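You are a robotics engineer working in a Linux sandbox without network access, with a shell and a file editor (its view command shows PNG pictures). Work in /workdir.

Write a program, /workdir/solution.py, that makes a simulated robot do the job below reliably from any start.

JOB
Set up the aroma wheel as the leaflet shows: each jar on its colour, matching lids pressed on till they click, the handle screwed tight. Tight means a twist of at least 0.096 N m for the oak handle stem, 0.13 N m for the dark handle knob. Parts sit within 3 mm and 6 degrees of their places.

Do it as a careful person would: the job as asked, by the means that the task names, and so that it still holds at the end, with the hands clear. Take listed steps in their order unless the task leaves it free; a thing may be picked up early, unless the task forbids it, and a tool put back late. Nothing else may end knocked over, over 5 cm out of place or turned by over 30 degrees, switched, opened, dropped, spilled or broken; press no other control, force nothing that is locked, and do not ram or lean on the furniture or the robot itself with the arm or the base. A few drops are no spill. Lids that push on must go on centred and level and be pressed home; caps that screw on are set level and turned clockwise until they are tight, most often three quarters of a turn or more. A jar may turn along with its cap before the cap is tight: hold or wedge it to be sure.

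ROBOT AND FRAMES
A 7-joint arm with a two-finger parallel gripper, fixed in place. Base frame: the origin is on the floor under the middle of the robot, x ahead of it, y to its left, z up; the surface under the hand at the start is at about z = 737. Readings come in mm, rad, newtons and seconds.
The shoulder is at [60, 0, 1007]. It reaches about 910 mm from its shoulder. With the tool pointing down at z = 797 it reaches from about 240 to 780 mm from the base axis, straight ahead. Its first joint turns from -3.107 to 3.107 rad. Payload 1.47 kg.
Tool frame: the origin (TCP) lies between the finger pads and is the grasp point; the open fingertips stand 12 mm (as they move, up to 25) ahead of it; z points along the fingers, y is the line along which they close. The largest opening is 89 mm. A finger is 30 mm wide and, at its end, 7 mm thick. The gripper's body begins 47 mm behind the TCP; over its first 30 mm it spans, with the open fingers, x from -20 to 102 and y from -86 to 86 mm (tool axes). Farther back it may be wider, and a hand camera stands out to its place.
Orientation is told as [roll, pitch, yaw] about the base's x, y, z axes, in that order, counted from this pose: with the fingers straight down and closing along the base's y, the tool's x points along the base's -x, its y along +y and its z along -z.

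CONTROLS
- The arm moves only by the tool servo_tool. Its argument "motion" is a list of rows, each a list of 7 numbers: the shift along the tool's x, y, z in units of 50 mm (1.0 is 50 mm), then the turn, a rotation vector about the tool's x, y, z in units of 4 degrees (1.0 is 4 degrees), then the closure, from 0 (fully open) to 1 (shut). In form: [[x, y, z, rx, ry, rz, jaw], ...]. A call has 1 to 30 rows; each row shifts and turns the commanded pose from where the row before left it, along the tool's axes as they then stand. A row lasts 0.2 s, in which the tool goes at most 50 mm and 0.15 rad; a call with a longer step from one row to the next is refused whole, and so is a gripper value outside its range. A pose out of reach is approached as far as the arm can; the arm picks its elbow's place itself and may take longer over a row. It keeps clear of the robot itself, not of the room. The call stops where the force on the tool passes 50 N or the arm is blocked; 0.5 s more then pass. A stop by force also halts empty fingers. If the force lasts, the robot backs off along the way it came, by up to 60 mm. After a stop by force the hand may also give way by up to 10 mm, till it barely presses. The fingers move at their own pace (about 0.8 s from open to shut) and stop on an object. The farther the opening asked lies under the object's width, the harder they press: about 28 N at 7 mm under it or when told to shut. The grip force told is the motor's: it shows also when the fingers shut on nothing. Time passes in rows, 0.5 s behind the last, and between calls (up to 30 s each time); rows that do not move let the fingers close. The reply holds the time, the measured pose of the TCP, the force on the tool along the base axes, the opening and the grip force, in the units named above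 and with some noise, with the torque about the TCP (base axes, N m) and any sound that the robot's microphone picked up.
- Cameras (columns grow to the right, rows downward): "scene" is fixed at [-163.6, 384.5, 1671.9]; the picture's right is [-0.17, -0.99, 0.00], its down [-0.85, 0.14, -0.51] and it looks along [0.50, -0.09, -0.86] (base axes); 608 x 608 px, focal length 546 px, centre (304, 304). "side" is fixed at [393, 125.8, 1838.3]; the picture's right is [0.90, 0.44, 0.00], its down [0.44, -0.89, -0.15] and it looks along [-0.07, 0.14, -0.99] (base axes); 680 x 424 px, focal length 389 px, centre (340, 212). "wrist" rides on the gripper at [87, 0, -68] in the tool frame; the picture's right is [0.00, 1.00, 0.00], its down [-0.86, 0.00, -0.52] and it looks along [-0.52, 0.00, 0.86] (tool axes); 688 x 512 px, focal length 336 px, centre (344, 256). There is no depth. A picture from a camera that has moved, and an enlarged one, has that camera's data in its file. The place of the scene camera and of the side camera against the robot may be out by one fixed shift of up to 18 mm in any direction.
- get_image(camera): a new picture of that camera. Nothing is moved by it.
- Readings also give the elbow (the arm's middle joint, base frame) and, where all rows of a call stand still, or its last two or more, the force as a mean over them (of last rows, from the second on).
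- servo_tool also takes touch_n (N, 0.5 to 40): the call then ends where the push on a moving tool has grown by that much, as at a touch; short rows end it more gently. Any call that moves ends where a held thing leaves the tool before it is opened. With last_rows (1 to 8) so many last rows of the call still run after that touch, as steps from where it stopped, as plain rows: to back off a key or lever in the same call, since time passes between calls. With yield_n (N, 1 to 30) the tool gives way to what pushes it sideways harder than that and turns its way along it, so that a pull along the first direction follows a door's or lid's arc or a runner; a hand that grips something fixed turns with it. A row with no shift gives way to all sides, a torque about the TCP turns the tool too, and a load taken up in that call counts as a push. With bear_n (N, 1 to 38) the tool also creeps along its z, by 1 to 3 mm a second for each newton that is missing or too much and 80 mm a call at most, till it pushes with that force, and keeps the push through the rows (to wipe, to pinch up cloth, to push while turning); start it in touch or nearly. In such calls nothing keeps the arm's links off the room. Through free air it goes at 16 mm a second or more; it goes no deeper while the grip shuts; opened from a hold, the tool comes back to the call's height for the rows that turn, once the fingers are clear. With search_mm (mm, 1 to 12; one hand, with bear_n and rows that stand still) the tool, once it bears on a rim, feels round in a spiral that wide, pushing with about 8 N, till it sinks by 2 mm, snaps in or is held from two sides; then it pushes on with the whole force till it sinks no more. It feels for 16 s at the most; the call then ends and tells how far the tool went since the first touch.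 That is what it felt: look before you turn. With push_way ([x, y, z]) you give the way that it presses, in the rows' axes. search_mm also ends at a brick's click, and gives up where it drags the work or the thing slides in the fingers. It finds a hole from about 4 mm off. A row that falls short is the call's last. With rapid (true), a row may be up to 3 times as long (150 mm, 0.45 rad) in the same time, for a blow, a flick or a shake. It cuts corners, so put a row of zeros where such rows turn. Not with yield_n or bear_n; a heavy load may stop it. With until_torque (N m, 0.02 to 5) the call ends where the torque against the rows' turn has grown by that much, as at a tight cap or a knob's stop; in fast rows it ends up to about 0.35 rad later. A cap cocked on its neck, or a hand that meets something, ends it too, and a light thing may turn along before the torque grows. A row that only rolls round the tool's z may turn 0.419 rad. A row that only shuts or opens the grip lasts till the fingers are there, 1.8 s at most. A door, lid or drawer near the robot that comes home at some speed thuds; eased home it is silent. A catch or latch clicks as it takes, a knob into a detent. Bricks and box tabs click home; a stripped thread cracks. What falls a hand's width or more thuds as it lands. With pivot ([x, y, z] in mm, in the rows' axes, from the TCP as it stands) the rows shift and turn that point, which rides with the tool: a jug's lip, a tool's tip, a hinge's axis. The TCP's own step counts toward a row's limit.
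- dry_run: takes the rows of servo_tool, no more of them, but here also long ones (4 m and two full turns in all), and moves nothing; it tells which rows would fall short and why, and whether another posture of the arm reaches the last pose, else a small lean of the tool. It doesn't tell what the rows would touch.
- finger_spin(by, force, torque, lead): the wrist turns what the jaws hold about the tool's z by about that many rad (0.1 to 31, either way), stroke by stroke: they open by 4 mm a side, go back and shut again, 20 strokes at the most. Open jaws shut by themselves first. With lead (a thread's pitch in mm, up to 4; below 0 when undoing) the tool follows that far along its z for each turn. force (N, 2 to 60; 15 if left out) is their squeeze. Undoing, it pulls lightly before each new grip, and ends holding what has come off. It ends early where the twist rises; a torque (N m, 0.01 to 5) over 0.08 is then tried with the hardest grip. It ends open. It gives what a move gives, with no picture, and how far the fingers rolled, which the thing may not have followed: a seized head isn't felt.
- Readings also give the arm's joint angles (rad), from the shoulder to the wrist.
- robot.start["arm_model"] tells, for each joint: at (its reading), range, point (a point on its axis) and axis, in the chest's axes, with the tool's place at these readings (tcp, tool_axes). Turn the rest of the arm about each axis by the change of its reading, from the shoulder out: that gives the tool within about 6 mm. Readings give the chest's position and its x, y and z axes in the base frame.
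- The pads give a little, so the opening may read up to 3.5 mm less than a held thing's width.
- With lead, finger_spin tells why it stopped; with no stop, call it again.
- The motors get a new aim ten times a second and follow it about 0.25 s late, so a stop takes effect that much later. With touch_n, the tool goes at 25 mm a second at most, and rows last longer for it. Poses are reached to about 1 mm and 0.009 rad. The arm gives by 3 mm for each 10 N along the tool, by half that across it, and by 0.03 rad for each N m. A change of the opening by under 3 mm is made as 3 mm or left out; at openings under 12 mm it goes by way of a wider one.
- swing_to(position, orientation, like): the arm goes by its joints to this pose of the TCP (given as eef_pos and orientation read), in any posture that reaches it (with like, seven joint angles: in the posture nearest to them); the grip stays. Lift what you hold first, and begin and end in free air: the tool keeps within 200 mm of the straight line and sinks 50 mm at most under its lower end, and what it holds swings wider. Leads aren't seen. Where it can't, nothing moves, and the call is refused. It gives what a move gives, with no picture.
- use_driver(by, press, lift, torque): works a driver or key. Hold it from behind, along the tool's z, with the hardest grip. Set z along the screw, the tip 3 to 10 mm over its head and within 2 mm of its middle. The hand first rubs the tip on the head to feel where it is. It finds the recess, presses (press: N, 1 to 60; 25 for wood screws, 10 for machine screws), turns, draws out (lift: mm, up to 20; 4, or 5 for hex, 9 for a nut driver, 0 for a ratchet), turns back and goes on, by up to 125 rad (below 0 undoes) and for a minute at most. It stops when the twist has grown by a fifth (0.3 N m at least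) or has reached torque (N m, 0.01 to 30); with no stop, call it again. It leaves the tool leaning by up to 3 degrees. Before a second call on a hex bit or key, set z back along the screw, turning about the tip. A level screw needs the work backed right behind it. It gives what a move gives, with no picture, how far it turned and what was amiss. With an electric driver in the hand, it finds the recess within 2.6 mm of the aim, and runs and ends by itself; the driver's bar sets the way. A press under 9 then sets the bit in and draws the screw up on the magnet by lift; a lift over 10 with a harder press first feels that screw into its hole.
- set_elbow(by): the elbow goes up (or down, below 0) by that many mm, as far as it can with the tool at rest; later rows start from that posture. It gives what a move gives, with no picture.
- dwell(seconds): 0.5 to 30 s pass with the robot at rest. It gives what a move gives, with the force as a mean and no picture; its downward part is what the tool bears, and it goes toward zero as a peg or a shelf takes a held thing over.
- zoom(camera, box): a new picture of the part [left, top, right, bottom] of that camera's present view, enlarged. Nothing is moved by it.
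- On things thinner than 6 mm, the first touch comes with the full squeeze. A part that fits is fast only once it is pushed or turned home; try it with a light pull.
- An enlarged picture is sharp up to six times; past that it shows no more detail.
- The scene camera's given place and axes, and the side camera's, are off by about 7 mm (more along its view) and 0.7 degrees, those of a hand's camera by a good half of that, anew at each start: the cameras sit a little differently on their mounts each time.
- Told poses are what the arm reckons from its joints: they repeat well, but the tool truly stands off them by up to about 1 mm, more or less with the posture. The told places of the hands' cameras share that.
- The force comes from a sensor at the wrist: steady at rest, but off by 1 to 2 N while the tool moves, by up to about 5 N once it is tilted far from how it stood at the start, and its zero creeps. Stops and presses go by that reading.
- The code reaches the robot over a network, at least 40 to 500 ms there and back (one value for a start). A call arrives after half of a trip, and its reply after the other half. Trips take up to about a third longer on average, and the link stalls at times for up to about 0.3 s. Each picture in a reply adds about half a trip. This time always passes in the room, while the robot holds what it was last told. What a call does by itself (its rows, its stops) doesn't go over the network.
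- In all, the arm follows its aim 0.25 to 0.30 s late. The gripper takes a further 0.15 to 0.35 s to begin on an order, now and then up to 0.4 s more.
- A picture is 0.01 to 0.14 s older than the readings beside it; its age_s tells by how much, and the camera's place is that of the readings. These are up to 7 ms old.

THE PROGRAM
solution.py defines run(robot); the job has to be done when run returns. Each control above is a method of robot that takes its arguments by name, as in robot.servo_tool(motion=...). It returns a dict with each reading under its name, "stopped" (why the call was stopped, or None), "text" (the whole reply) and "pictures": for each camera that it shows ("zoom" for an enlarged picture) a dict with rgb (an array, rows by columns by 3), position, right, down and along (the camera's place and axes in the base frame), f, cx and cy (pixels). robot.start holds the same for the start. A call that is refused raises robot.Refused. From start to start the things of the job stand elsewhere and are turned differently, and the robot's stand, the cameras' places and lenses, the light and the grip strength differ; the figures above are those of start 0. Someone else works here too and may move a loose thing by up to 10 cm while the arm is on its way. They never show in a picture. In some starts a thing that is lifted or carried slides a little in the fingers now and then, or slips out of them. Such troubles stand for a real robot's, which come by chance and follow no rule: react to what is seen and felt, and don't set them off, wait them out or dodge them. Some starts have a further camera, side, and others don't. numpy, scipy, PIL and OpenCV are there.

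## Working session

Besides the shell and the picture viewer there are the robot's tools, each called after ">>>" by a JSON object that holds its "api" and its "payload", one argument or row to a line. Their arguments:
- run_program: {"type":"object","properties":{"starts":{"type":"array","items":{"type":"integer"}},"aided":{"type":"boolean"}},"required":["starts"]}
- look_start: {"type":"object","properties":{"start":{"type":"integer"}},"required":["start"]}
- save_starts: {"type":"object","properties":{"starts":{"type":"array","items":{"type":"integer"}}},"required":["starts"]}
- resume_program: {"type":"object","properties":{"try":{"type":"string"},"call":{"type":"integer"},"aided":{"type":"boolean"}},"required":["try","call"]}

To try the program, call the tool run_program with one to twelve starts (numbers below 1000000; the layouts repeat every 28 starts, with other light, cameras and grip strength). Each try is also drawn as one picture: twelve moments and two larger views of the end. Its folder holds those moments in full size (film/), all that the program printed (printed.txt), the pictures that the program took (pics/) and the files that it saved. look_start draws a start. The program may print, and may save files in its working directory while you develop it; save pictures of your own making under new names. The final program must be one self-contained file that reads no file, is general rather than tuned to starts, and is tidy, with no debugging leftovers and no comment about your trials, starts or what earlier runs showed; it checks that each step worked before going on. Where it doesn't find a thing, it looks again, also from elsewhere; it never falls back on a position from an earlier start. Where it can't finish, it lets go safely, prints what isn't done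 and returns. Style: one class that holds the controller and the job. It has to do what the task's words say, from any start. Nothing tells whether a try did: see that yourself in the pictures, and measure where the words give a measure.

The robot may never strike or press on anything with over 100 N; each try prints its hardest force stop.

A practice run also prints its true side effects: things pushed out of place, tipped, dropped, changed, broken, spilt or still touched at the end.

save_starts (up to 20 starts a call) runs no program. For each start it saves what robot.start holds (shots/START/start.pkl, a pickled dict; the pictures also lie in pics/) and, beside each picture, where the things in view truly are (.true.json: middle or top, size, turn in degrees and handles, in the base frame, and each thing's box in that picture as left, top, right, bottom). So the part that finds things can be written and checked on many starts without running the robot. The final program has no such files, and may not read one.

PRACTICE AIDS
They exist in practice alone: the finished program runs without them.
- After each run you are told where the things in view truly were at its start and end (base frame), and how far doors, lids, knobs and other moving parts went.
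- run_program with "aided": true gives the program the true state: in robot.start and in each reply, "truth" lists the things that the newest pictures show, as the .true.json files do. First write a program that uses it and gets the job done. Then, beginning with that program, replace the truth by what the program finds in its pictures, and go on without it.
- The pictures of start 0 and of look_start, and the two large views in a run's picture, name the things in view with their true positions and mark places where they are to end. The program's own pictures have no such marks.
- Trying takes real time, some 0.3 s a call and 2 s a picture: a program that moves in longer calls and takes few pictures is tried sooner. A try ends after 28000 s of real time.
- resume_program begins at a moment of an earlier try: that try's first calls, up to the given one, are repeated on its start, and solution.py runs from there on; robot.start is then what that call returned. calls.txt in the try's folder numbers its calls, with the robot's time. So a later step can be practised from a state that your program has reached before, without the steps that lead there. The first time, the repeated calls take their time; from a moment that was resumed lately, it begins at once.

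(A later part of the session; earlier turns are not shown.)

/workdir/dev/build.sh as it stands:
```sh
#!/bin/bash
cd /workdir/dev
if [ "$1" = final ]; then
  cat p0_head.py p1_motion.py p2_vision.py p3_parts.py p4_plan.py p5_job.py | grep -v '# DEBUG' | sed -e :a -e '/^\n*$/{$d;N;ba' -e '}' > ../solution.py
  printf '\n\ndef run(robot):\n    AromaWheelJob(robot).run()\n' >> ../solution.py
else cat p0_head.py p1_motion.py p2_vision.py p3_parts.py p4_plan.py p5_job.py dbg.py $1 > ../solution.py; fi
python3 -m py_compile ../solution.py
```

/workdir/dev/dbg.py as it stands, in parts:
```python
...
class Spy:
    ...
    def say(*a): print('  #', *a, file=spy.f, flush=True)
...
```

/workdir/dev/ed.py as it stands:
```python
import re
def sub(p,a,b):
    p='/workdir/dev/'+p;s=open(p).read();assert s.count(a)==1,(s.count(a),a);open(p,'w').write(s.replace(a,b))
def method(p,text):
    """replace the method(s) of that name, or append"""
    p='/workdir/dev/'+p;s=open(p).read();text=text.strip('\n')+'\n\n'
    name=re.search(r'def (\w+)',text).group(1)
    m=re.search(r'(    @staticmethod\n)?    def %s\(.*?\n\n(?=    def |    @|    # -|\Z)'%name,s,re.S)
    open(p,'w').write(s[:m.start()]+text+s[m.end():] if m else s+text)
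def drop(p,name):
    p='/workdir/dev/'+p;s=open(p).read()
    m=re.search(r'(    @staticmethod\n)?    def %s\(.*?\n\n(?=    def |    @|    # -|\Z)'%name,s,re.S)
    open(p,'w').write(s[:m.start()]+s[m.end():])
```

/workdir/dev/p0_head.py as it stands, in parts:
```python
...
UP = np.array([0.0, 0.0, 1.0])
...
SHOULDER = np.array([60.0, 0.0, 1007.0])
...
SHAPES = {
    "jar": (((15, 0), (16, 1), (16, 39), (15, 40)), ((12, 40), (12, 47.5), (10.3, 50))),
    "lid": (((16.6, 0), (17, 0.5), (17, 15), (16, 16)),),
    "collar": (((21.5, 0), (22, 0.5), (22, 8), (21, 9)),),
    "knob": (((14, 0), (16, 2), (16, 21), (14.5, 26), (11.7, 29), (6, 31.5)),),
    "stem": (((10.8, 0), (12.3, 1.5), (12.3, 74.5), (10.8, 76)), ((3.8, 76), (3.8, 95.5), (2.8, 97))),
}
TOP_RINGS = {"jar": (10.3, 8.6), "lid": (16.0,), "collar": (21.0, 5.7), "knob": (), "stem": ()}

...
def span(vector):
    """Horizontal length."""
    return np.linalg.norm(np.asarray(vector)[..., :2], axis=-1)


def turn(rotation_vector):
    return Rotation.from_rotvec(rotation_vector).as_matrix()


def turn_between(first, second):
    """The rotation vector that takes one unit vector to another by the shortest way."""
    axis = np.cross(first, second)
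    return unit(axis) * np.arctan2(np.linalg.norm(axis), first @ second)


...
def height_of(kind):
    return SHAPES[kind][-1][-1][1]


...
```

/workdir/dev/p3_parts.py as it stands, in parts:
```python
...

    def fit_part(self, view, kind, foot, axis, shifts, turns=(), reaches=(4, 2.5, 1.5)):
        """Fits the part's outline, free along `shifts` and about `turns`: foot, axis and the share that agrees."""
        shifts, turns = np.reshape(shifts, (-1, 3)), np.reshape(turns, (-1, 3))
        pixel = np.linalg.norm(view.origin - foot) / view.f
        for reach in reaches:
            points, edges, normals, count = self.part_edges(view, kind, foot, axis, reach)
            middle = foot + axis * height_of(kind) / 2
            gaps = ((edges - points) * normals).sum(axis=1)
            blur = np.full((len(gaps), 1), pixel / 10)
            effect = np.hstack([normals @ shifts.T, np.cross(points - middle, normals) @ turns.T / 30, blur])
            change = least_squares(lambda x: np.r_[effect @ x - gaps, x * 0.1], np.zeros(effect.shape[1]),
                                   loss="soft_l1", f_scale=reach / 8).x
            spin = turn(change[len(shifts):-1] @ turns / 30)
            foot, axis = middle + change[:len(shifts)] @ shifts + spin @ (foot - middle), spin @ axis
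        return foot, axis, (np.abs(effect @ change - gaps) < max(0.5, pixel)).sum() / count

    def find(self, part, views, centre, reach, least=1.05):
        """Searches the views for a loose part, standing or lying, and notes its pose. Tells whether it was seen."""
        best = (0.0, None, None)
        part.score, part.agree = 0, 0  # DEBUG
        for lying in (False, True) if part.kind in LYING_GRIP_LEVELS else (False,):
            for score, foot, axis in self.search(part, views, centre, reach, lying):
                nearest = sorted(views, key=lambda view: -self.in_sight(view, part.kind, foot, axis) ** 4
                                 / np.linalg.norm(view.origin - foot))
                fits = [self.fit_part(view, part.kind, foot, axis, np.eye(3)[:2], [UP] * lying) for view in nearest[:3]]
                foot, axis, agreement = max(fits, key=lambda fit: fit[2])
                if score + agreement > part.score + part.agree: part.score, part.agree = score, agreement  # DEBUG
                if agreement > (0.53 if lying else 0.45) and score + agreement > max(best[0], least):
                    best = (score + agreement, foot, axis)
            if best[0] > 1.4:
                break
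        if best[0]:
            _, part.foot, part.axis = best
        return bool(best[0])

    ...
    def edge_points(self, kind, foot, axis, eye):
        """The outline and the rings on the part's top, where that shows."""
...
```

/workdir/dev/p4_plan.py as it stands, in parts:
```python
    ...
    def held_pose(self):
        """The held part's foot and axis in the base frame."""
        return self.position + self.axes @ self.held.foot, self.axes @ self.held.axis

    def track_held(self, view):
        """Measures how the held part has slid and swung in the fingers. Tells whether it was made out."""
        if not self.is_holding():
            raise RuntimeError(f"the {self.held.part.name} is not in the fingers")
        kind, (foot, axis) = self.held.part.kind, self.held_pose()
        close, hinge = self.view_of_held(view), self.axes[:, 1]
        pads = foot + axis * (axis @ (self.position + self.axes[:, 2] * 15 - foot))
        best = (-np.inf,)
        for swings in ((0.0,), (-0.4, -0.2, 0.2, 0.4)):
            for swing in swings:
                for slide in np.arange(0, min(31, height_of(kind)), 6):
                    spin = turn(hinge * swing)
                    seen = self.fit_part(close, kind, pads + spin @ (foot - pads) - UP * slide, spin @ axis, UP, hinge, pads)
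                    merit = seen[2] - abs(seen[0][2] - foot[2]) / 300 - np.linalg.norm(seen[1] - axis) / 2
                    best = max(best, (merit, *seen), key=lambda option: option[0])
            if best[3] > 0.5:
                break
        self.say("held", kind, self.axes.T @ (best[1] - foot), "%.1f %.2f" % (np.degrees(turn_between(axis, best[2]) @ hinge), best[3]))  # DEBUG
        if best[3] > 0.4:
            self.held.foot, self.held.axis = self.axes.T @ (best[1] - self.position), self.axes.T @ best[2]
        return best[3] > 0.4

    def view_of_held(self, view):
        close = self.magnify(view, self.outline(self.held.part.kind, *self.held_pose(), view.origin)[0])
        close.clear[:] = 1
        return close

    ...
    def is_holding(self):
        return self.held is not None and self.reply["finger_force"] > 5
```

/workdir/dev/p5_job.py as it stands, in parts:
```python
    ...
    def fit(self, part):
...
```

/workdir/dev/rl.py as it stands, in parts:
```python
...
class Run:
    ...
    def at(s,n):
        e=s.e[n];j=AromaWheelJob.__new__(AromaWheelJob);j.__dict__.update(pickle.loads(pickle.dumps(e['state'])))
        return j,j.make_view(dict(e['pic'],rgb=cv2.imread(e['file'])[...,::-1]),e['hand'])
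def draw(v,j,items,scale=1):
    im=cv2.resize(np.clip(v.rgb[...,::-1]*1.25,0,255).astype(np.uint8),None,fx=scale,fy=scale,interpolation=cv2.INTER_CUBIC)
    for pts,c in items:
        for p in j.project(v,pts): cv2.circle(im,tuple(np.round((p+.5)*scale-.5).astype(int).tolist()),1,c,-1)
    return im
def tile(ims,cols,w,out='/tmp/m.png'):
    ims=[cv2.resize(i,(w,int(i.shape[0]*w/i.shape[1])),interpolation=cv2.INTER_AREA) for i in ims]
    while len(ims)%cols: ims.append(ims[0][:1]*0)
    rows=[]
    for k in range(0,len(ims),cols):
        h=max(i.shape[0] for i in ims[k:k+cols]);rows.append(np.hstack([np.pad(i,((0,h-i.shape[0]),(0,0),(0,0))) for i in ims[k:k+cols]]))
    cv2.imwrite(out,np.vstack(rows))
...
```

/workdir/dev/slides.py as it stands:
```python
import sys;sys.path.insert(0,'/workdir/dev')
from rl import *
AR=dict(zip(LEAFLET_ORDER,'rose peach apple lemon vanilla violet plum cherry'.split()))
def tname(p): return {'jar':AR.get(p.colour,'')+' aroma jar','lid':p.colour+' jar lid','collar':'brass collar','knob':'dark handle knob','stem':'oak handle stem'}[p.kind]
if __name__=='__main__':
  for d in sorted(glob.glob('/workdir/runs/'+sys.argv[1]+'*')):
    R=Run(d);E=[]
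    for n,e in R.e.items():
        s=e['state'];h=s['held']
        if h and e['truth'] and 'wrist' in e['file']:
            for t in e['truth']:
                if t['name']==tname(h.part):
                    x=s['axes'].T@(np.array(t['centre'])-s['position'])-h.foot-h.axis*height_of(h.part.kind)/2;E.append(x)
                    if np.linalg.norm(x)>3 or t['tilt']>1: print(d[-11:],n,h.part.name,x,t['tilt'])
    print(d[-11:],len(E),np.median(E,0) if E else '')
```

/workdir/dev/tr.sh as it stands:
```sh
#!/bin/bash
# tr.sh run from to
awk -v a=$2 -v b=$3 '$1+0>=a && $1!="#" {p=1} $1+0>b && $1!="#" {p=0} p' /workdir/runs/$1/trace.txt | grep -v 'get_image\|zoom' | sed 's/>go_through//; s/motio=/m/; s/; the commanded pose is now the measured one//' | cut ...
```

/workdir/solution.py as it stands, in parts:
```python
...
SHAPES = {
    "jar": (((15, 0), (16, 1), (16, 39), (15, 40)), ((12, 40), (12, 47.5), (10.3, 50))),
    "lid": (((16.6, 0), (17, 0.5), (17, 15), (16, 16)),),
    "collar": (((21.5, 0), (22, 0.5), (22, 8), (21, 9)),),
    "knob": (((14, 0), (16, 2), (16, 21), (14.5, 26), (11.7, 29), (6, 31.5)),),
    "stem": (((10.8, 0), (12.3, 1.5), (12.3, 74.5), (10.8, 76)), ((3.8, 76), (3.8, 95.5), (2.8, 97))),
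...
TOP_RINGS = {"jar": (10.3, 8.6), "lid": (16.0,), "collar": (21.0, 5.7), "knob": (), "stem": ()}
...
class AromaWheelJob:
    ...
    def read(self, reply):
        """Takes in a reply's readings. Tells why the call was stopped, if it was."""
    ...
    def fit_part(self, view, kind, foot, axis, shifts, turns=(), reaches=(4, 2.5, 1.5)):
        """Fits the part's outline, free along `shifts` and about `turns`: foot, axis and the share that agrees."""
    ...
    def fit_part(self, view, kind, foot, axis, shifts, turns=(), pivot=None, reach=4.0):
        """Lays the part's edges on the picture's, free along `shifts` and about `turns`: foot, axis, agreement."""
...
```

View /tmp/m.png

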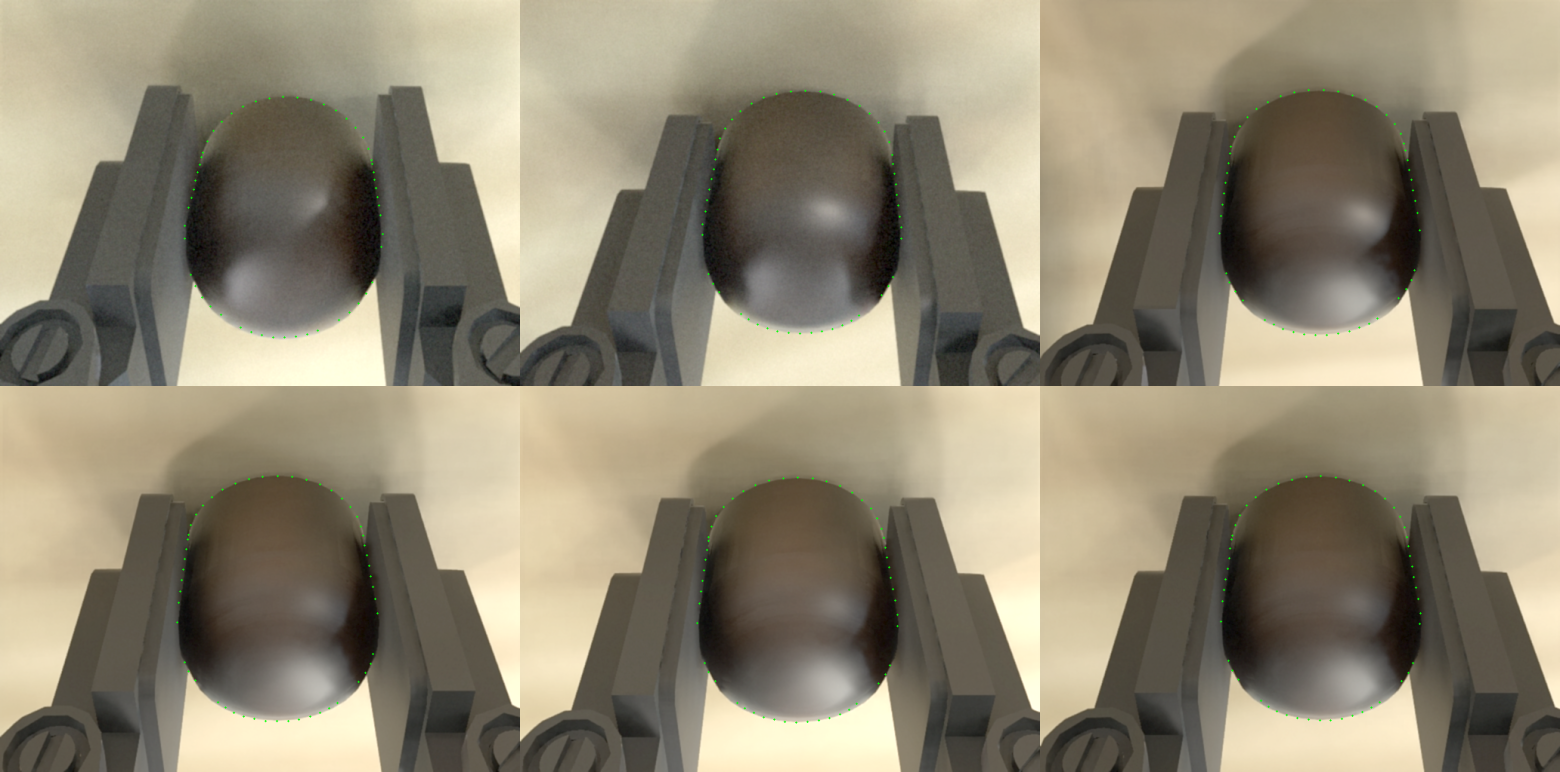

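```bash
cd /workdir; cd dev; python3 - <<'E'
from ed import *
sub('p0_head.py','(((14, 0), (16, 2), (16, 21), (14.5, 26), (11.7, 29), (6, 31.5)),)','(((14, 0), (16, 1.5), (16, 19.5), (14.5, 25.2), (11.3, 29), (6, 31.5)),)')
E
./build.sh; cat > heldtest.py <<'E'
import sys; sys.path[:0]=['/workdir/dev']
from slides import *
from multiprocessing import Pool
def one(d):
    cv2.setNumThreads(1)
    R=Run(d);out=[]
    for l in open(d+'/trace.txt'):
        if 'track_held>view_of_held' in l:
            n=int(l.split()[0]); j,v=R.at(n); v.clear[:]=1
            if d.endswith('012_start0') and n>440 and j.held.part.name=='purple lid': continue
            p=j.held.part; f0,a0=j.held_pose(); h=height_of(p.kind)/2
            j.view_of_held=lambda _:v; j.is_holding=lambda:True; msg=[]; j.say=lambda *a:msg.append(a[-1])
            ok=j.track_held(v); f,a=j.held_pose()
            t=next((x for x in (R.e[n]['truth'] or [])+(R.e[n-1]['truth'] or []) if x['name']==tname(p)),None)
            e0=np.array(t['centre'])-f0-a0*h if t else None; e=np.array(t['centre'])-f-a*h if t else None
            out.append((d.split('runs/')[-1],n,p.name,round(np.degrees(np.arccos(np.clip(-(j.axes.T@a0)[2],-1,1)))),ok,msg[-1],np.round(f-f0,1),e0,e,t and t['tilt'],round(np.degrees(np.arccos(min(1,a[2]))))))
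    return out
if __name__=='__main__':
    rows=sum(Pool(8).map(one,[d for a in sys.argv[1:] for d in sorted(glob.glob('/workdir/runs/'+a+'*')) if not d.endswith('012_start4')]),[])
    print(len(rows))
    for r in rows:
        if not r[4] or (r[7] is None and (np.linalg.norm(r[6])>2.5 or r[10]>3)) or (r[7] is not None and (np.linalg.norm(r[8])>2.3 or r[9]>3 or r[10]>3)):
            print(*[np.round(x,1) if isinstance(x,np.ndarray) else x for x in r])
    E=np.array([np.r_[r[7],r[8]] for r in rows if r[7] is not None]);print('slid',(np.abs(E[:,2])>2).sum(),'of',len(E),'rms after',E[:,3:].std(0))
E
nproc; OMP_NUM_THREADS=1 python3 heldtest.py 012
```

```text
2
242
012_start0 36 oak stem 45 True -1.4 0.59 [-1.2  0.1 -2.2] None None None 1
012_start0 99 dark knob 0 True -4.1 0.70 [-0.7 -0.7  0.4] None None None 4
012_start0 209 blue jar 0 True -3.8 0.47 [-1.9  0.8 -1.8] [ 0.1 -0.1 -1.7] [ 0.4 -0.2  0.2] 0 4
012_start1 37 oak stem 75 True 5.3 0.45 [-3.8  2.8  3.2] None None None 5
012_start1 86 dark knob 0 True -6.4 0.71 [-0.9 -1.2  0.8] None None None 6
012_start1 103 dark knob 0 True -6.2 0.71 [-0.9 -1.1  0.8] None None None 6
012_start1 120 dark knob 0 True -4.3 0.73 [-0.6 -0.8  0.4] None None None 4
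012_start1 221 green jar 20 True -1.0 0.61 [-0.2 -0.4  0.3] [ 0.1 -1.1 -2.2] [ 0.1 -1.1 -2.4] 0 1
012_start1 342 red jar 0 False -2.9 0.39 [0. 0. 0.] [-1.1 -0.9 -0.9] [-1.1 -0.9 -0.9] 0 0
012_start1 483 white lid 0 False 3.3 0.38 [0. 0. 0.] None None None 0
012_start12 38 oak stem 95 True -1.2 0.46 [-0.  0. -6.] None None None 89
012_start12 151 orange jar 0 True -5.7 0.40 [ 3.  -1.8 -1.9] [ 0.3  0.5 -0.6] [-0.5  1.   1.4] 0 6
012_start12 344 green lid 12 True 6.4 0.61 [1.6 0.2 1. ] [ 0.8  0.3 -1. ] [ 0.2  0.2 -2. ] 0 6
012_start17 36 oak stem 45 True -2.1 0.58 [-0.1 -1.9  2.5] None None None 2
012_start17 100 dark knob 0 True 6.2 0.61 [1.  1.  0.3] None None None 6
012_start17 104 dark knob 5 True -9.5 0.81 [-2.1 -0.8  0.7] None None None 9
012_start17 121 dark knob 5 True -0.7 0.78 [-0.2 -0.1 -3.4] None None None 1
012_start17 134 dark knob 0 True -5.3 0.76 [-0.9 -0.9  0.6] None None None 5
012_start17 138 dark knob 6 True 3.6 0.79 [0.8 0.3 0.5] None None None 4
012_start17 151 dark knob 0 True -5.7 0.73 [-0.9 -0.9  0.8] None None None 6
012_start17 224 green jar 0 False -5.0 0.39 [0. 0. 0.] [-1.  -1.1 -0.7] [-1.  -1.1 -0.7] 0 0
012_start17 270 yellow jar 37 True 2.1 0.63 [0.6 0.6 1.3] [ 0.5 -0.4 -1.9] [ 0.5 -0.3 -3.2] 0 2
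012_start3 50 oak stem 0 False -1.7 0.34 [0. 0. 0.] None None None 0
012_start3 67 oak stem 0 True -8.4 0.46 [ -4.2  -5.5 -12. ] None None None 8
012_start3 71 oak stem 9 False 4.1 0.39 [0. 0. 0.] None None None 0
012_start3 84 oak stem 0 True -6.4 0.50 [-3.6 -4.7  2.4] None None None 7
012_start3 88 oak stem 6 True 6.4 0.72 [ 5.2  2.3 -2.2] None None None 6
012_start3 150 dark knob 0 True -4.1 0.75 [-0.8 -1.1 -3.3] None None None 4
012_start3 187 orange jar 0 True -1.2 0.60 [-0.6  0.1 -0.1] [-0.6 -0.2 -2.6] [-0.5 -0.2 -2.5] 0 1
012_start3 256 white jar 65 True 0.5 0.59 [ 0.2 -0.1  0.6] [ 0.6 -1.2 -1.6] [ 0.6 -1.2 -2.2] 0 0
012_start3 270 white jar 0 False -6.2 0.34 [0. 0. 0.] [-1.   0.7 -1.7] [-1.   0.7 -1.7] 0 0
012_start3 342 red jar 0 False 0.0 0.39 [0. 0. 0.] [ 0.3 -0.8 -3.1] [ 0.3 -0.8 -3.1] 0 0
012_start3 460 yellow lid 0 True 0.5 0.65 [-0.  -0.1  0.2] [ 0.2  0.2 -2.1] [ 0.2  0.2 -2.4] 0 0
012_start3 535 blue lid 0 False -3.3 0.35 [0. 0. 0.] None None None 0
012_start3 577 purple lid 0 True -3.6 0.56 [ 0.4 -0.7 -0.5] [ 0.5 -0.9 -1.8] [ 0.3 -0.6 -1.3] 0 4
012_start6 37 oak stem 85 True 0.7 0.75 [ 0.  -0.   0.5] None None None 90
012_start6 137 orange jar 0 False -1.2 0.37 [0. 0. 0.] [-1.4 -1.3 -2.9] [-1.4 -1.3 -2.9] 0 0
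012_start6 141 orange jar 0 True -1.4 0.67 [-0.6 -0.4  0.4] [-0.7 -0.4 -2.1] [-0.6 -0.4 -2.5] 0 2
012_start6 154 orange jar 0 True -3.6 0.50 [-1.7  0.7 -1.4] [-1.7  0.3 -1.5] [-1.4  0.2  0. ] 0 4
012_start6 189 yellow jar 0 True -1.0 0.60 [0.1 0.5 0. ] [-1.2  0.5 -2.1] [-1.2  0.5 -2.1] 0 1
012_start6 213 white jar 12 True -0.7 0.40 [-0.1 -0.4  0.6] [-1.1 -1.  -1.5] [-1.1 -0.9 -2.1] 0 1
012_start6 226 white jar 0 True -0.5 0.51 [ 0.2  0.1 -0.1] [-1.8  0.7 -1.7] [-1.9  0.7 -1.6] 0 0
012_start6 260 purple jar 29 True -0.7 0.66 [ 0.  -0.3  0.1] [-2.2 -0.6 -2.5] [-2.2 -0.6 -2.6] 0 1
012_start6 290 red jar 20 True -0.5 0.62 [-0.1 -0.2  0.8] [-1.9  0.2 -0.5] [-1.9  0.2 -1.3] 0 0
012_start6 303 red jar 0 False 5.7 0.39 [0. 0. 0.] [-1.5  0.9 -1.7] [-1.5  0.9 -1.7] 0 0
012_start6 367 orange lid 0 True 0.7 0.73 [ 0.1 -0.1  0.3] [-1.8  0.7 -1.6] [-1.8  0.7 -1.8] 0 1
012_start7 37 oak stem 75 False 7.2 0.36 [0. 0. 0.] None None None 0
012_start8 36 oak stem 75 True -6.9 0.42 [-3.5  6.  -5.2] None None None 7
012_start8 98 dark knob 0 True -3.6 0.80 [-0.7 -0.5  0.8] None None None 4
012_start8 202 white jar 0 False -0.7 0.40 [0. 0. 0.] [-0.3  0.3  0.1] [-0.3  0.3  0.1] 0 0
012_start9 36 oak stem 75 True 4.5 0.43 [  5.1  -1.6 -18.4] None None None 4
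012_start9 42 oak stem 70 True -0.2 0.44 [-0.3  0.1  2.6] None None None 0
012_start9 133 dark knob 0 True -3.8 0.69 [-0.7 -0.5  0.5] None None None 4
012_start9 205 yellow jar 0 True -4.1 0.49 [ 0.7  1.9 -2.2] [-0.8 -0.7  0.6] [-0.9 -0.9  2.8] 0 4
012_start9 289 red jar 0 False -3.3 0.39 [0. 0. 0.] [ 0.5 -0.9  0.4] [ 0.5 -0.9  0.4] 0 0
slid 18 of 165 rms after [0.74 0.54 0.91]
```

```bash
cd /workdir; cat > dev/k.py <<'E'
import sys; sys.path[:0]=['/workdir/dev']
from rl import *
ims=[]
for x in sys.argv[2:]:
    s,n=x.split(':');R=Run('/workdir/runs/%s_start%s'%(sys.argv[1],s))
    j,v=R.at(int(n)); 
    f,a=j.held_pose()
    p,_=j.edge_points(j.held.part.kind,f,a,v.origin)
    im=draw(v,j,[(p,(0,255,0))]); cv2.putText(im,x,(4,24),0,.9,(0,0,255),2);ims.append(im)
tile(ims,3,500)
E
python3 dev/k.py 012 9:34 9:36 8:36 3:50 3:67 1:342 17:224 3:535 8:202
```

```text
Traceback (most recent call last):
  File "/workdir/dev/k.py", line 6, in <module>
    j,v=R.at(int(n));
        ~~~~^^^^^^^^
  File "/workdir/dev/rl.py", line 13, in at
    e=s.e[n];j=AromaWheelJob.__new__(AromaWheelJob);j.__dict__.update(pickle.loads(pickle.dumps(e['state'])))
      ~~~^^^
KeyError: 34
```

View /tmp/m.png

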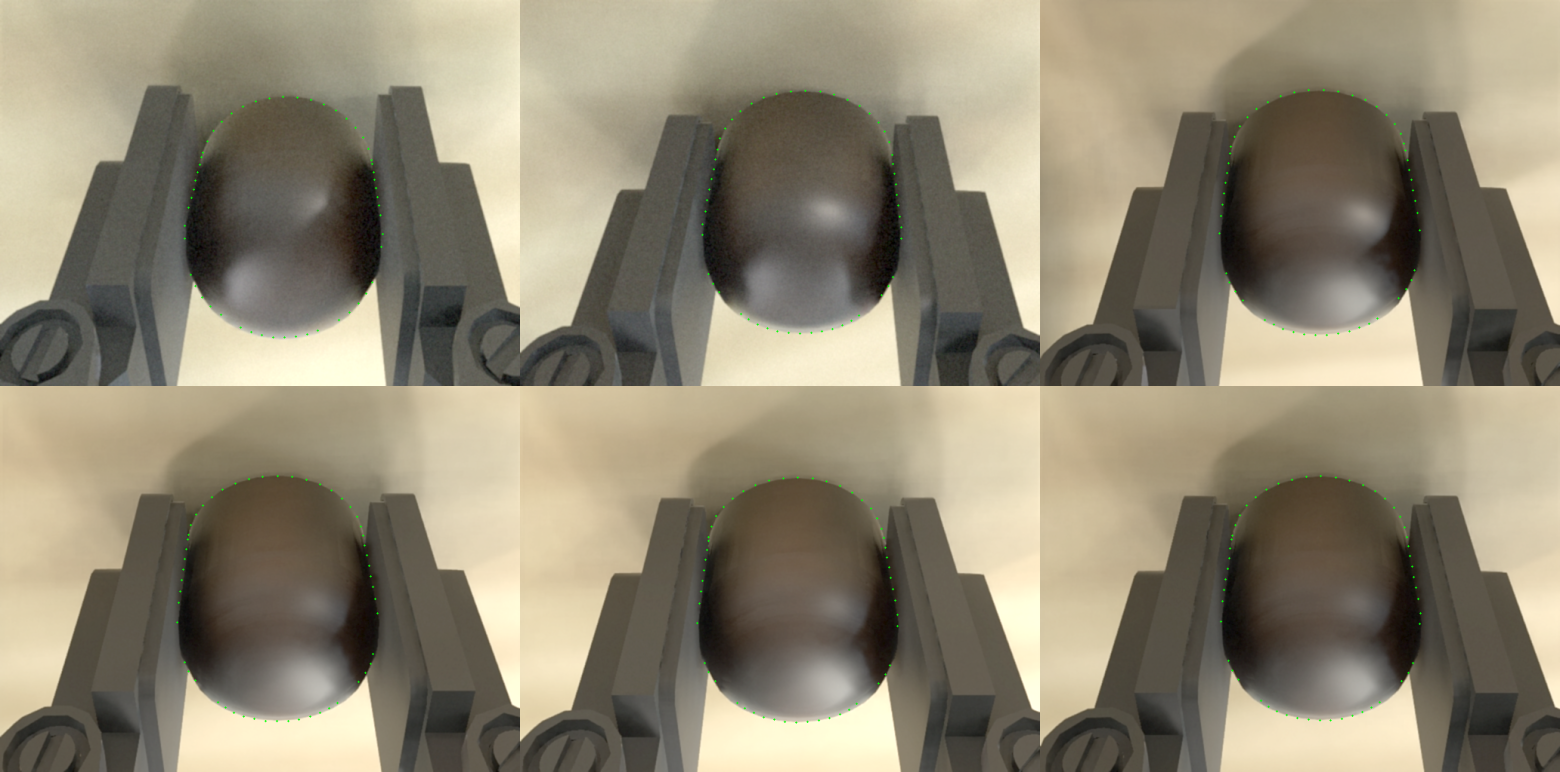

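```bash
cd /workdir; rm /tmp/m.png; python3 dev/k.py 012 9:36 9:42 8:36 3:50 3:67 1:342 17:224 3:535 8:202
```

```text
(no output)
```

View /tmp/m.png

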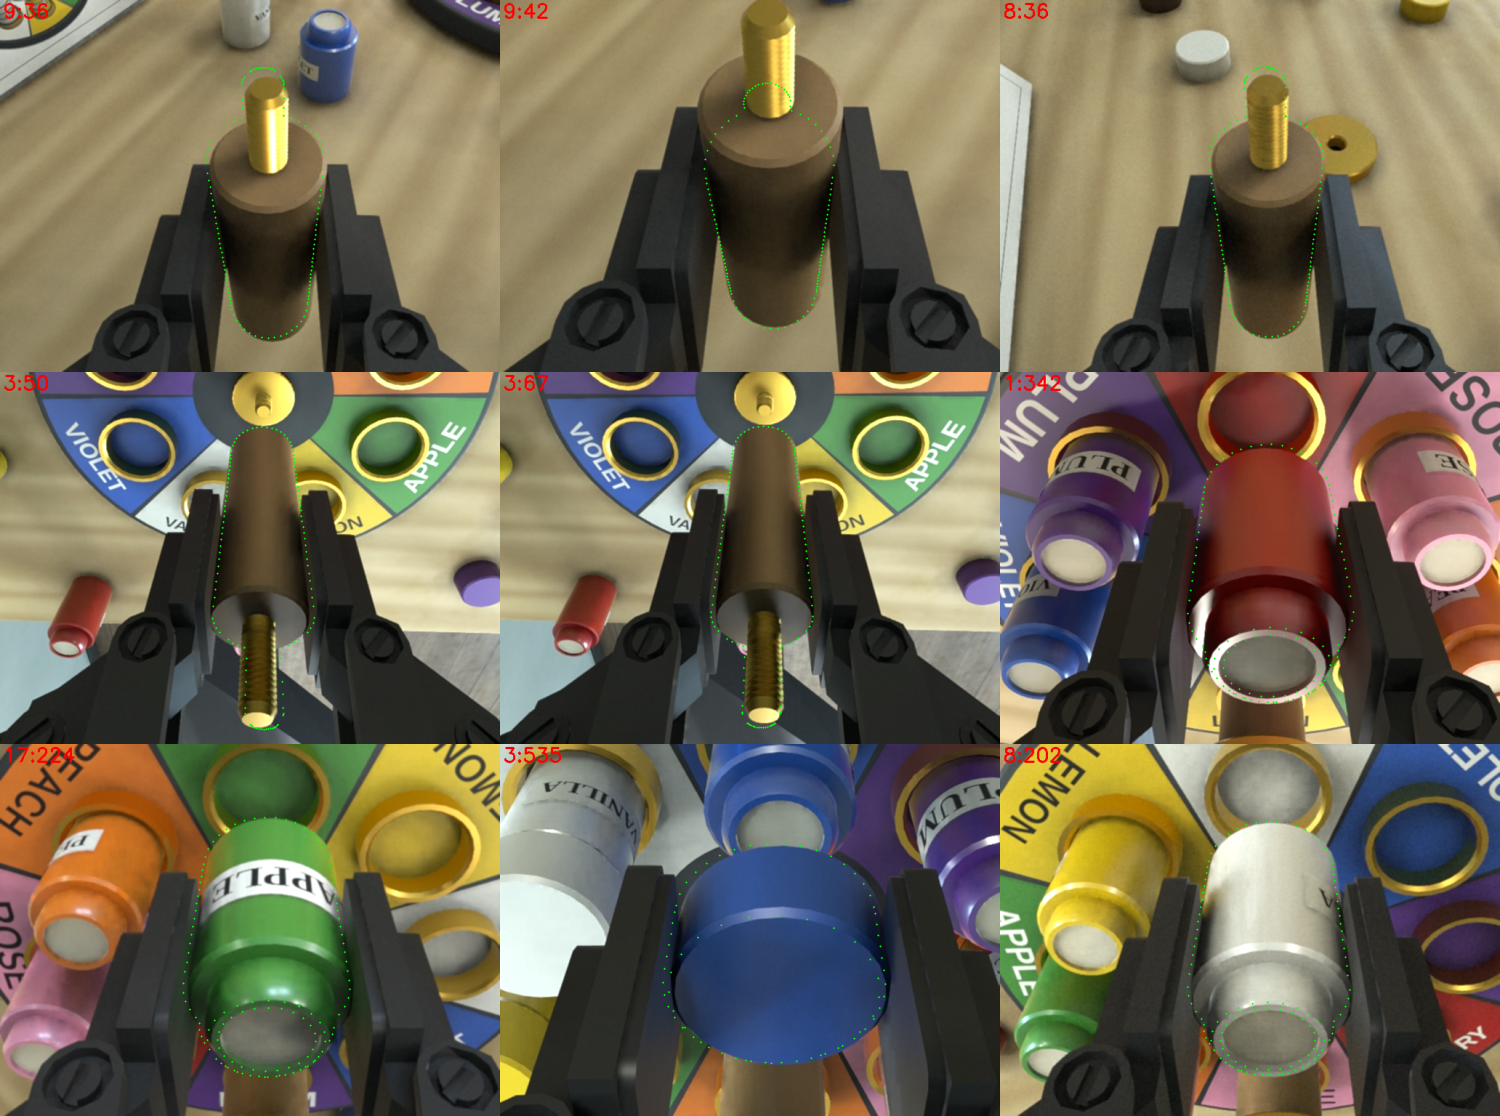

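```bash
cd /workdir; cat > /tmp/kn.py <<'E'
import sys; sys.path[:0]=['/workdir/dev']
from rl import *
import solution
items={k:[] for k in SHAPES}
for s in (0,1,3,6,8,9,12,17):
    R=Run('/workdir/runs/012_start%d'%s); L=open(R.d+'/trace.txt').read().split('\n'); cnt={}
    for i,l in enumerate(L):
        if '# gripped' in l:
            k=l.split()[3]; cnt[k]=cnt.get(k,0)+1
            if cnt[k]>3: continue
            n=int(L[i-1].split()[0]); j,v=R.at(n); v.clear[:]=1; items[k].append((s,n,j,v))
def score(k,shape,rings):
    solution.SHAPES[k]=shape; solution.TOP_RINGS[k]=rings;out=[]
    for s,n,j,v in items[k]:
        f,a=j.held_pose(); out.append(j.fit_part(v,k,f,a,np.eye(3)[:2],reach=1.5)[2])
    return np.mean(out)
M={'jar':([15,16,1,39,15,40,12,47.5,10.3,50,8.6],lambda x:((((x[0],0),(x[1],x[2]),(x[1],x[3]),(x[4],x[5])),((x[6],x[5]),(x[6],x[7]),(x[8],x[9]))),(x[8],x[10]))),
'lid':([16.6,17,.5,15,16,16],lambda x:((((x[0],0),(x[1],x[2]),(x[1],x[3]),(x[4],x[5])),),(x[4],))),
'stem':([10.8,12.3,1.5,74.5,76,3.8,95.5,2.8,97],lambda x:((((x[0],0),(x[1],x[2]),(x[1],x[3]),(x[0],x[4])),((x[5],x[4]),(x[5],x[6]),(x[7],x[8]))),())),
'collar':([21.5,22,.5,8,21,9,5.7],lambda x:((((x[0],0),(x[1],x[2]),(x[1],x[3]),(x[4],x[5])),),(x[4],x[6])))}
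for k,(x,f) in M.items():
    x=np.array(x,float);b=score(k,*f(x));print(k,len(items[k]),b)
    for st in (0.4,0.2):
        for i in range(len(x)):
            for d in (-st,st):
                while True:
                    y=x.copy();y[i]+=d
                    try: c=score(k,*f(y))
                    except Exception: break
                    if c<=b+2e-3: break
                    x,b=y,c
        print(x,b,flush=True)
E
timeout 570 python3 /tmp/kn.py; for k in "jar" lid stem collar; do grep -h -B3 "gripped.* $k" runs/012_*/trace.txt | grep "pick>grip" | awk '{s+=$8;n++} END{print s/n}'; done
```

```text
jar 24 0.68526006
[15.  16.   1.8 39.  15.  40.4 11.6 47.5 10.3 50.   8.6] 0.7257111
[15.  16.   1.8 39.  15.  40.4 11.6 47.5 10.3 50.   8.6] 0.7257111
lid 24 0.7740267
[16.6 17.   0.9 13.4 16.  16. ] 0.8048374
[16.4 17.   0.9 13.4 16.  16. ] 0.80734617
stem 20 0.68767905
[10.4 12.3  1.5 74.9 75.6  3.8 95.5  2.4 97. ] 0.7180821
[10.4 12.3  1.5 74.9 75.4  3.8 95.1  2.4 97. ] 0.72595924
collar 9 0.7548883
[21.5 22.   0.9  6.8 21.   9.   5.7] 0.7762506
[21.3 22.   0.9  6.8 21.   9.   5.9] 0.79096276
31.7767
33.7188
24.6778
43.46
```

```bash
cd /workdir/dev; python3 - <<'E'
from ed import *
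sub('p0_head.py','(((15, 0), (16, 1), (16, 39), (15, 40)), ((12, 40), (12, 47.5), (10.3, 50)))','(((15, 0), (16, 1.6), (16, 39), (15, 40.3)), ((11.7, 40.3), (11.7, 47.5), (10.3, 50)))')
sub('p0_head.py','(((16.6, 0), (17, 0.5), (17, 15), (16, 16)),)','(((16.4, 0), (17, 0.9), (17, 14), (16, 16)),)')
sub('p0_head.py','(((21.5, 0), (22, 0.5), (22, 8), (21, 9)),)','(((21.3, 0), (22, 0.9), (22, 7.4), (21, 9)),)')
sub('p0_head.py','(((10.8, 0), (12.3, 1.5), (12.3, 74.5), (10.8, 76)), ((3.8, 76), (3.8, 95.5), (2.8, 97)))','(((10.5, 0), (12.3, 1.5), (12.3, 74.7), (10.5, 75.7)), ((3.8, 75.7), (3.8, 95.3), (2.5, 97)))')
sub('p0_head.py','(21.0, 5.7)','(21.0, 5.9)')
# remove stale first fit_part
s=open('p3_parts.py').read()
a=s.index('    def fit_part(self, view, kind, foot, axis, shifts, turns=(), reaches'); b=s.index('    def find(self')
s=s[:a]+s[b:]
open('p3_parts.py','w').write(s)
method('p4_plan.py','''
    def track_held(self, view):
        """Measures how the held part has slid and swung in the fingers; a big change has to show plainly."""
        if not self.is_holding():
            raise RuntimeError(f"the {self.held.part.name} is not in the fingers")
        kind, (foot, axis) = self.held.part.kind, self.held_pose()
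        close, hinge = self.view_of_held(view), self.axes[:, 1]
        slides = np.arange(0, min(31, height_of(kind)), 6)

        def merit(fit):
            return fit[2] - abs(fit[0][2] - foot[2]) / 200 - min(0.12, np.linalg.norm(fit[1] - axis) * 5)

        best = max((self.fit_part(close, kind, foot - UP * slide, axis, [UP, hinge * 0.4]) for slide in slides), key=merit)
        if best[2] < 0.5:
            centred = foot + hinge * (hinge @ (best[0] - foot))
            pads = centred + axis * (axis @ (self.position + self.axes[:, 2] * 15 - foot))
            swung = [self.fit_part(close, kind, pads + spin @ (centred - pads) - UP * slide, spin @ axis, UP, hinge, pads)
                     for spin in turn(hinge * np.arange(-0.4, 0.5, 0.2)[:, None]) for slide in slides]
            best = max([best] + swung, key=merit)
        self.say("held", kind, self.axes.T @ (best[0] - foot), "%.1f %.2f" % (np.degrees(turn_between(axis, best[1]) @ hinge), best[2]))  # DEBUG
        if best[2] > 0.42:
            self.held.foot, self.held.axis = self.axes.T @ (best[0] - self.position), self.axes.T @ best[1]
        return best[2] > 0.42
''')
E
./build.sh; sed -i 's/np.linalg.norm(r\[8\])>2.3/np.linalg.norm(r[8])>3 or np.linalg.norm(r[6])>2.5/' heldtest.py; sed -i 's/Pool(8)/Pool(2)/' heldtest.py; OMP_NUM_THREADS=1 python3 heldtest.py 012 011
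```

```text
multiprocessing.pool.RemoteTraceback: 
"""
Traceback (most recent call last):
  File "/workdir/dev/heldtest.py", line 6, in one
    R=Run(d);out=[]
  File "/workdir/dev/rl.py", line 8, in __init__
    s.d=d;s.log=[pickle.loads(x) for x in pickle.load(open(d+'/log.pkl','rb'))]
                                                      ~~~~^^^^^^^^^^^^^^^^^^^
FileNotFoundError: [Errno 2] No such file or directory: '/workdir/runs/011_start2/log.pkl'
"""

The above exception was the direct cause of the following exception:

Traceback (most recent call last):
  File "/workdir/dev/heldtest.py", line 19, in <module>
    rows=sum(Pool(2).map(one,[d for a in sys.argv[1:] for d in sorted(glob.glob('/workdir/runs/'+a+'*')) if not d.endswith('012_start4')]),[])
             ~~~~~~~~~~~^^^^^^^^^^^^^^^^^^^^^^^^^^^^^^^^^^^^^^^^^^^^^^^^^^^^^^^^^^^^^^^^^^^^^^^^^^^^^^^^^^^^^^^^^^^^^^^^^^^^^^^^^^^^^^^^^^
FileNotFoundError: [Errno 2] No such file or directory: '/workdir/runs/011_start2/log.pkl'
```

```bash
cd /workdir/dev; OMP_NUM_THREADS=1 python3 heldtest.py 012 009; grep -h "# held" ../runs/009*/trace.txt | cut -c1-60 | head -30
```

```text
242
012_start0 247 red jar 11 True -2.6 0.67 [-0.5 -1.5 -3. ] [ 0.  -0.7 -4.3] [ 0.  -0.2 -1.3] 2 3
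012_start12 38 oak stem 95 True 0.0 0.81 [-0.1 -0.6 -1.6] None None None 90
012_start17 36 oak stem 45 True 0.0 0.66 [ 0.2 -0.   3.1] None None None 0
012_start17 121 dark knob 5 True 0.0 0.81 [ 0.1 -0.1 -3.1] None None None 0
012_start17 270 yellow jar 37 True 2.1 0.65 [0.6 0.6 1.3] [ 0.5 -0.4 -1.9] [ 0.6 -0.4 -3.2] 0 2
012_start3 150 dark knob 0 True 0.0 0.70 [ 0.2 -0.2 -2.9] None None None 0
012_start3 205 green jar 0 True 0.0 0.66 [-0.3 -0.2 -2.6] [-0.9  0.4 -4. ] [-0.6  0.6 -1.4] 0 0
012_start6 37 oak stem 85 True 0.0 0.85 [-0.2 -0.2 -0.5] None None None 90
012_start6 260 purple jar 29 True 0.0 0.61 [ 0.1  0.  -0.4] [-2.2 -0.6 -2.5] [-2.4 -0.6 -2.1] 0 0
012_start6 320 red jar 0 True 0.0 0.63 [ 0.3 -0.1 -2.9] [-0.7 -0.8 -4.6] [-1.  -0.7 -1.7] 0 0
012_start6 325 red jar 1 True 0.0 0.71 [ 0.1 -0.   2.5] [-0.5  0.3  1. ] [-0.6  0.3 -1.5] 1 0
012_start9 169 orange jar 0 True 0.0 0.52 [-0.1 -0.3 -4.1] [ 0.2 -1.  -3.6] [ 0.3 -0.6  0.5] 2 0
012_start9 272 purple jar 0 True 0.0 0.72 [-0.4 -0.2 -2.8] [-0.4  0.4 -2. ] [0.  0.6 0.7] 0 0
slid 18 of 165 rms after [0.69 0.54 0.8 ]
  # held oak stem [35.68  0.   60.01] [-0.71 -0.   -0.71] se
  # held oak stem [35.68  0.   60.01] [-0.71 -0.   -0.71] se
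  # held oak stem [-0.99  0.   70.63] [ 0.  0. -1.] seen [ 6
  # held oak stem [-0.99  0.   70.63] [ 0.  0. -1.] seen [ 2
  # held brass collar [-13.53   0.    30.1 ] [ 0.35  0.   -0
  # held oak stem [41.34  0.   50.07] [-0.82  0.   -0.57] se
  # held oak stem [41.34  0.   50.07] [-0.82  0.   -0.57] se
  # held oak stem [ 0.39  0.   71.1 ] [-0. -0. -1.] seen [ 7
  # held oak stem [ 0.39  0.   71.1 ] [-0. -0. -1.] seen [ 2
  # held brass collar [ 0.21  0.   25.7 ] [-0.  0. -1.] seen
  # held brass collar [ 0.21  0.   25.7 ] [-0.  0. -1.] seen
  # held dark knob [ 0.96  0.   29.5 ] [-0.  0. -1.] seen [-
  # held dark knob [ 0.96  0.   29.5 ] [-0.  0. -1.] seen [-
  # held pink jar [-0.21  0.   43.8 ] [ 0.  0. -1.] seen [ 0
  # held pink jar [-0.21  0.   43.8 ] [ 0.  0. -1.] seen [ 0
  # held orange jar [-2.35  0.   44.23] [ 0.2   0.   -0.98] 
  # held orange jar [-2.35  0.   44.23] [ 0.2   0.   -0.98] 
  # held orange jar [ 0.55  0.   44.5 ] [ 0.  0. -1.] seen [
  # held orange jar [ 0.55  0.   44.5 ] [ 0.  0. -1.] seen [
  # held green jar [ 0.92  0.   44.69] [-0.01 -0.   -1.  ] s
  # held green jar [ 0.92  0.   44.69] [-0.01 -0.   -1.  ] s
  # held yellow jar [-0.55  0.   43.7 ] [-0. -0. -1.] seen [
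  # held yellow jar [-0.55  0.   43.7 ] [-0. -0. -1.] seen [
  # held oak stem [34.63  0.   66.53] [-0.71 -0.   -0.71] se
  # held oak stem [34.63  0.   66.53] [-0.71 -0.   -0.71] se
  # held oak stem [-0.11  0.   69.29] [ 0. -0. -1.] seen [ 0
  # held oak stem [-0.11  0.   69.29] [ 0. -0. -1.] seen [ 4
  # held brass collar [-0.39  0.   25.89] [ 0. -0. -1.] seen
  # held brass collar [-0.39  0.   25.89] [ 0. -0. -1.] seen
  # held dark knob [ 0.16  0.   28.49] [-0. -0. -1.] seen [-
```

```bash
cd /workdir; cat > /tmp/p.py <<'E'
import sys; sys.path[:0]=['/workdir/dev']
from rl import *
D=[];Rr=[]
for s in (0,1,3,6,8,9,12,17):
    R=Run('/workdir/runs/012_start%d'%s); L=open(R.d+'/trace.txt').read().split('\n')
    for i,l in enumerate(L):
        if '# gripped' in l:
            st=R.e[int(L[i-1].split()[0])]['state']; D.append(span(st['position']-st['hub'])); Rr.append(span(st['position']-SHOULDER))
D=np.array(D);print(np.percentile(D,[0,10,25,50,75,100]),np.percentile(Rr,[0,10,50,75,90,100]))
c=np.array([148,-20,0,5,0,-25,0,0,60,90]);print(np.mean(D[:,None]-c<125))
E
python3 /tmp/p.py; dev/tr.sh 012_start3 96 100 200; dev/tr.sh 012_start9 50 54 200; grep -h -B6 "pressed True \[-2" runs/012_*/trace.txt | cut -c1-170
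```

```text
[160.19 191.33 205.8  269.05 329.64 499.99] [324.25 432.01 618.22 658.93 734.64 833.  ]
0.09327354260089686
96 take_upright>pick>grip  m1 176.4 [638.5,255.5,802.9] [0.0,-0.1,0.3] [0.03,0.01,0.0] 24.4 18.3 [-0.0,0.0,0.9,-0.0] 
  # gripped oak stem [-0.01 -0.28  0.  ] 0.69
99 bring>travel  m14 178.5 [608.1,285.9,883.2] [0.0,0.1,0.3] [-0.02,0.0,-0.01] 14.3 0.0 [0.0,-0.0,1.1,0.0] stopped in row 5: the held thing left the tool
  # PRINT Trying again: stopped in row 5: the held thing left the tool
100 rise>move  m4 179.9 [608.3,285.6,923.0] [-0.1,0.0,0.2] [0.0,-0.01,0.0] 14.3 0.1 [0.0,-0.0,1.2,0.0] 
50 take_upright>pick>grip  m1 139.7 [270.4,606.9,804.5] [0.1,0.0,0.2] [0.01,0.03,0.0] 24.8 23.5 [0.3,-0.2,1.0,0.1] 
  # gripped oak stem [ 0.2   0.19 -0.  ] 0.78
53 bring>travel  m16 143.0 [289.6,593.6,885.3] [0.0,0.3,-0.1] [-0.04,-0.01,-0.01] 14.3 0.0 [0.3,-0.2,1.1,0.1] stopped in row 4: the held thing left the tool
  # PRINT Trying again: stopped in row 4: the held thing left the tool
54 rise>move  m4 144.7 [289.5,593.7,924.9] [-0.6,0.2,0.2] [-0.02,-0.09,0.0] 14.3 0.0 [0.3,-0.2,1.2,0.1] 
548 fit>press>feel  motio=11 touch=5 1128.3 [444.8,480.7,838.9] [0.0,0.2,1.3] [-0.08,0.01,0.01] 14.4 0.3 [0.1,-0.0,1.0,-0.9] stopped in row 9: touch
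  # touch [0.48 0.82 0.82]
549 persist>fit>press  motio=3 1129.6 [445.0,480.8,838.7] [-0.9,-0.2,7.1] [-0.11,0.06,0.0] 14.4 0.3 [0.1,-0.0,1.0,-0.9] 
550 persist>fit>press  motio=3 1130.8 [444.9,481.2,838.6] [-1.7,-1.7,13.6] [-0.18,0.07,0.0] 14.4 0.1 [0.1,-0.0,1.0,-0.9] 
551 persist>fit>press  motio=3 1132.1 [445.2,481.2,838.5] [-3.0,-2.9,20.3] [-0.23,0.13,0.01] 14.8 0.6 [0.1,-0.0,1.0,-0.9] 
552 persist>fit>press  motio=3 1134.3 [442.3,480.1,837.5] [-9.4,-7.3,28.0] [-0.5,0.2,0.0] 7.6 5.2 [0.1,-0.0,1.0,-0.9] heard: snap
  # pressed True [-2.02  0.22 -0.58] [-9.3 -7.6 28.1]
```

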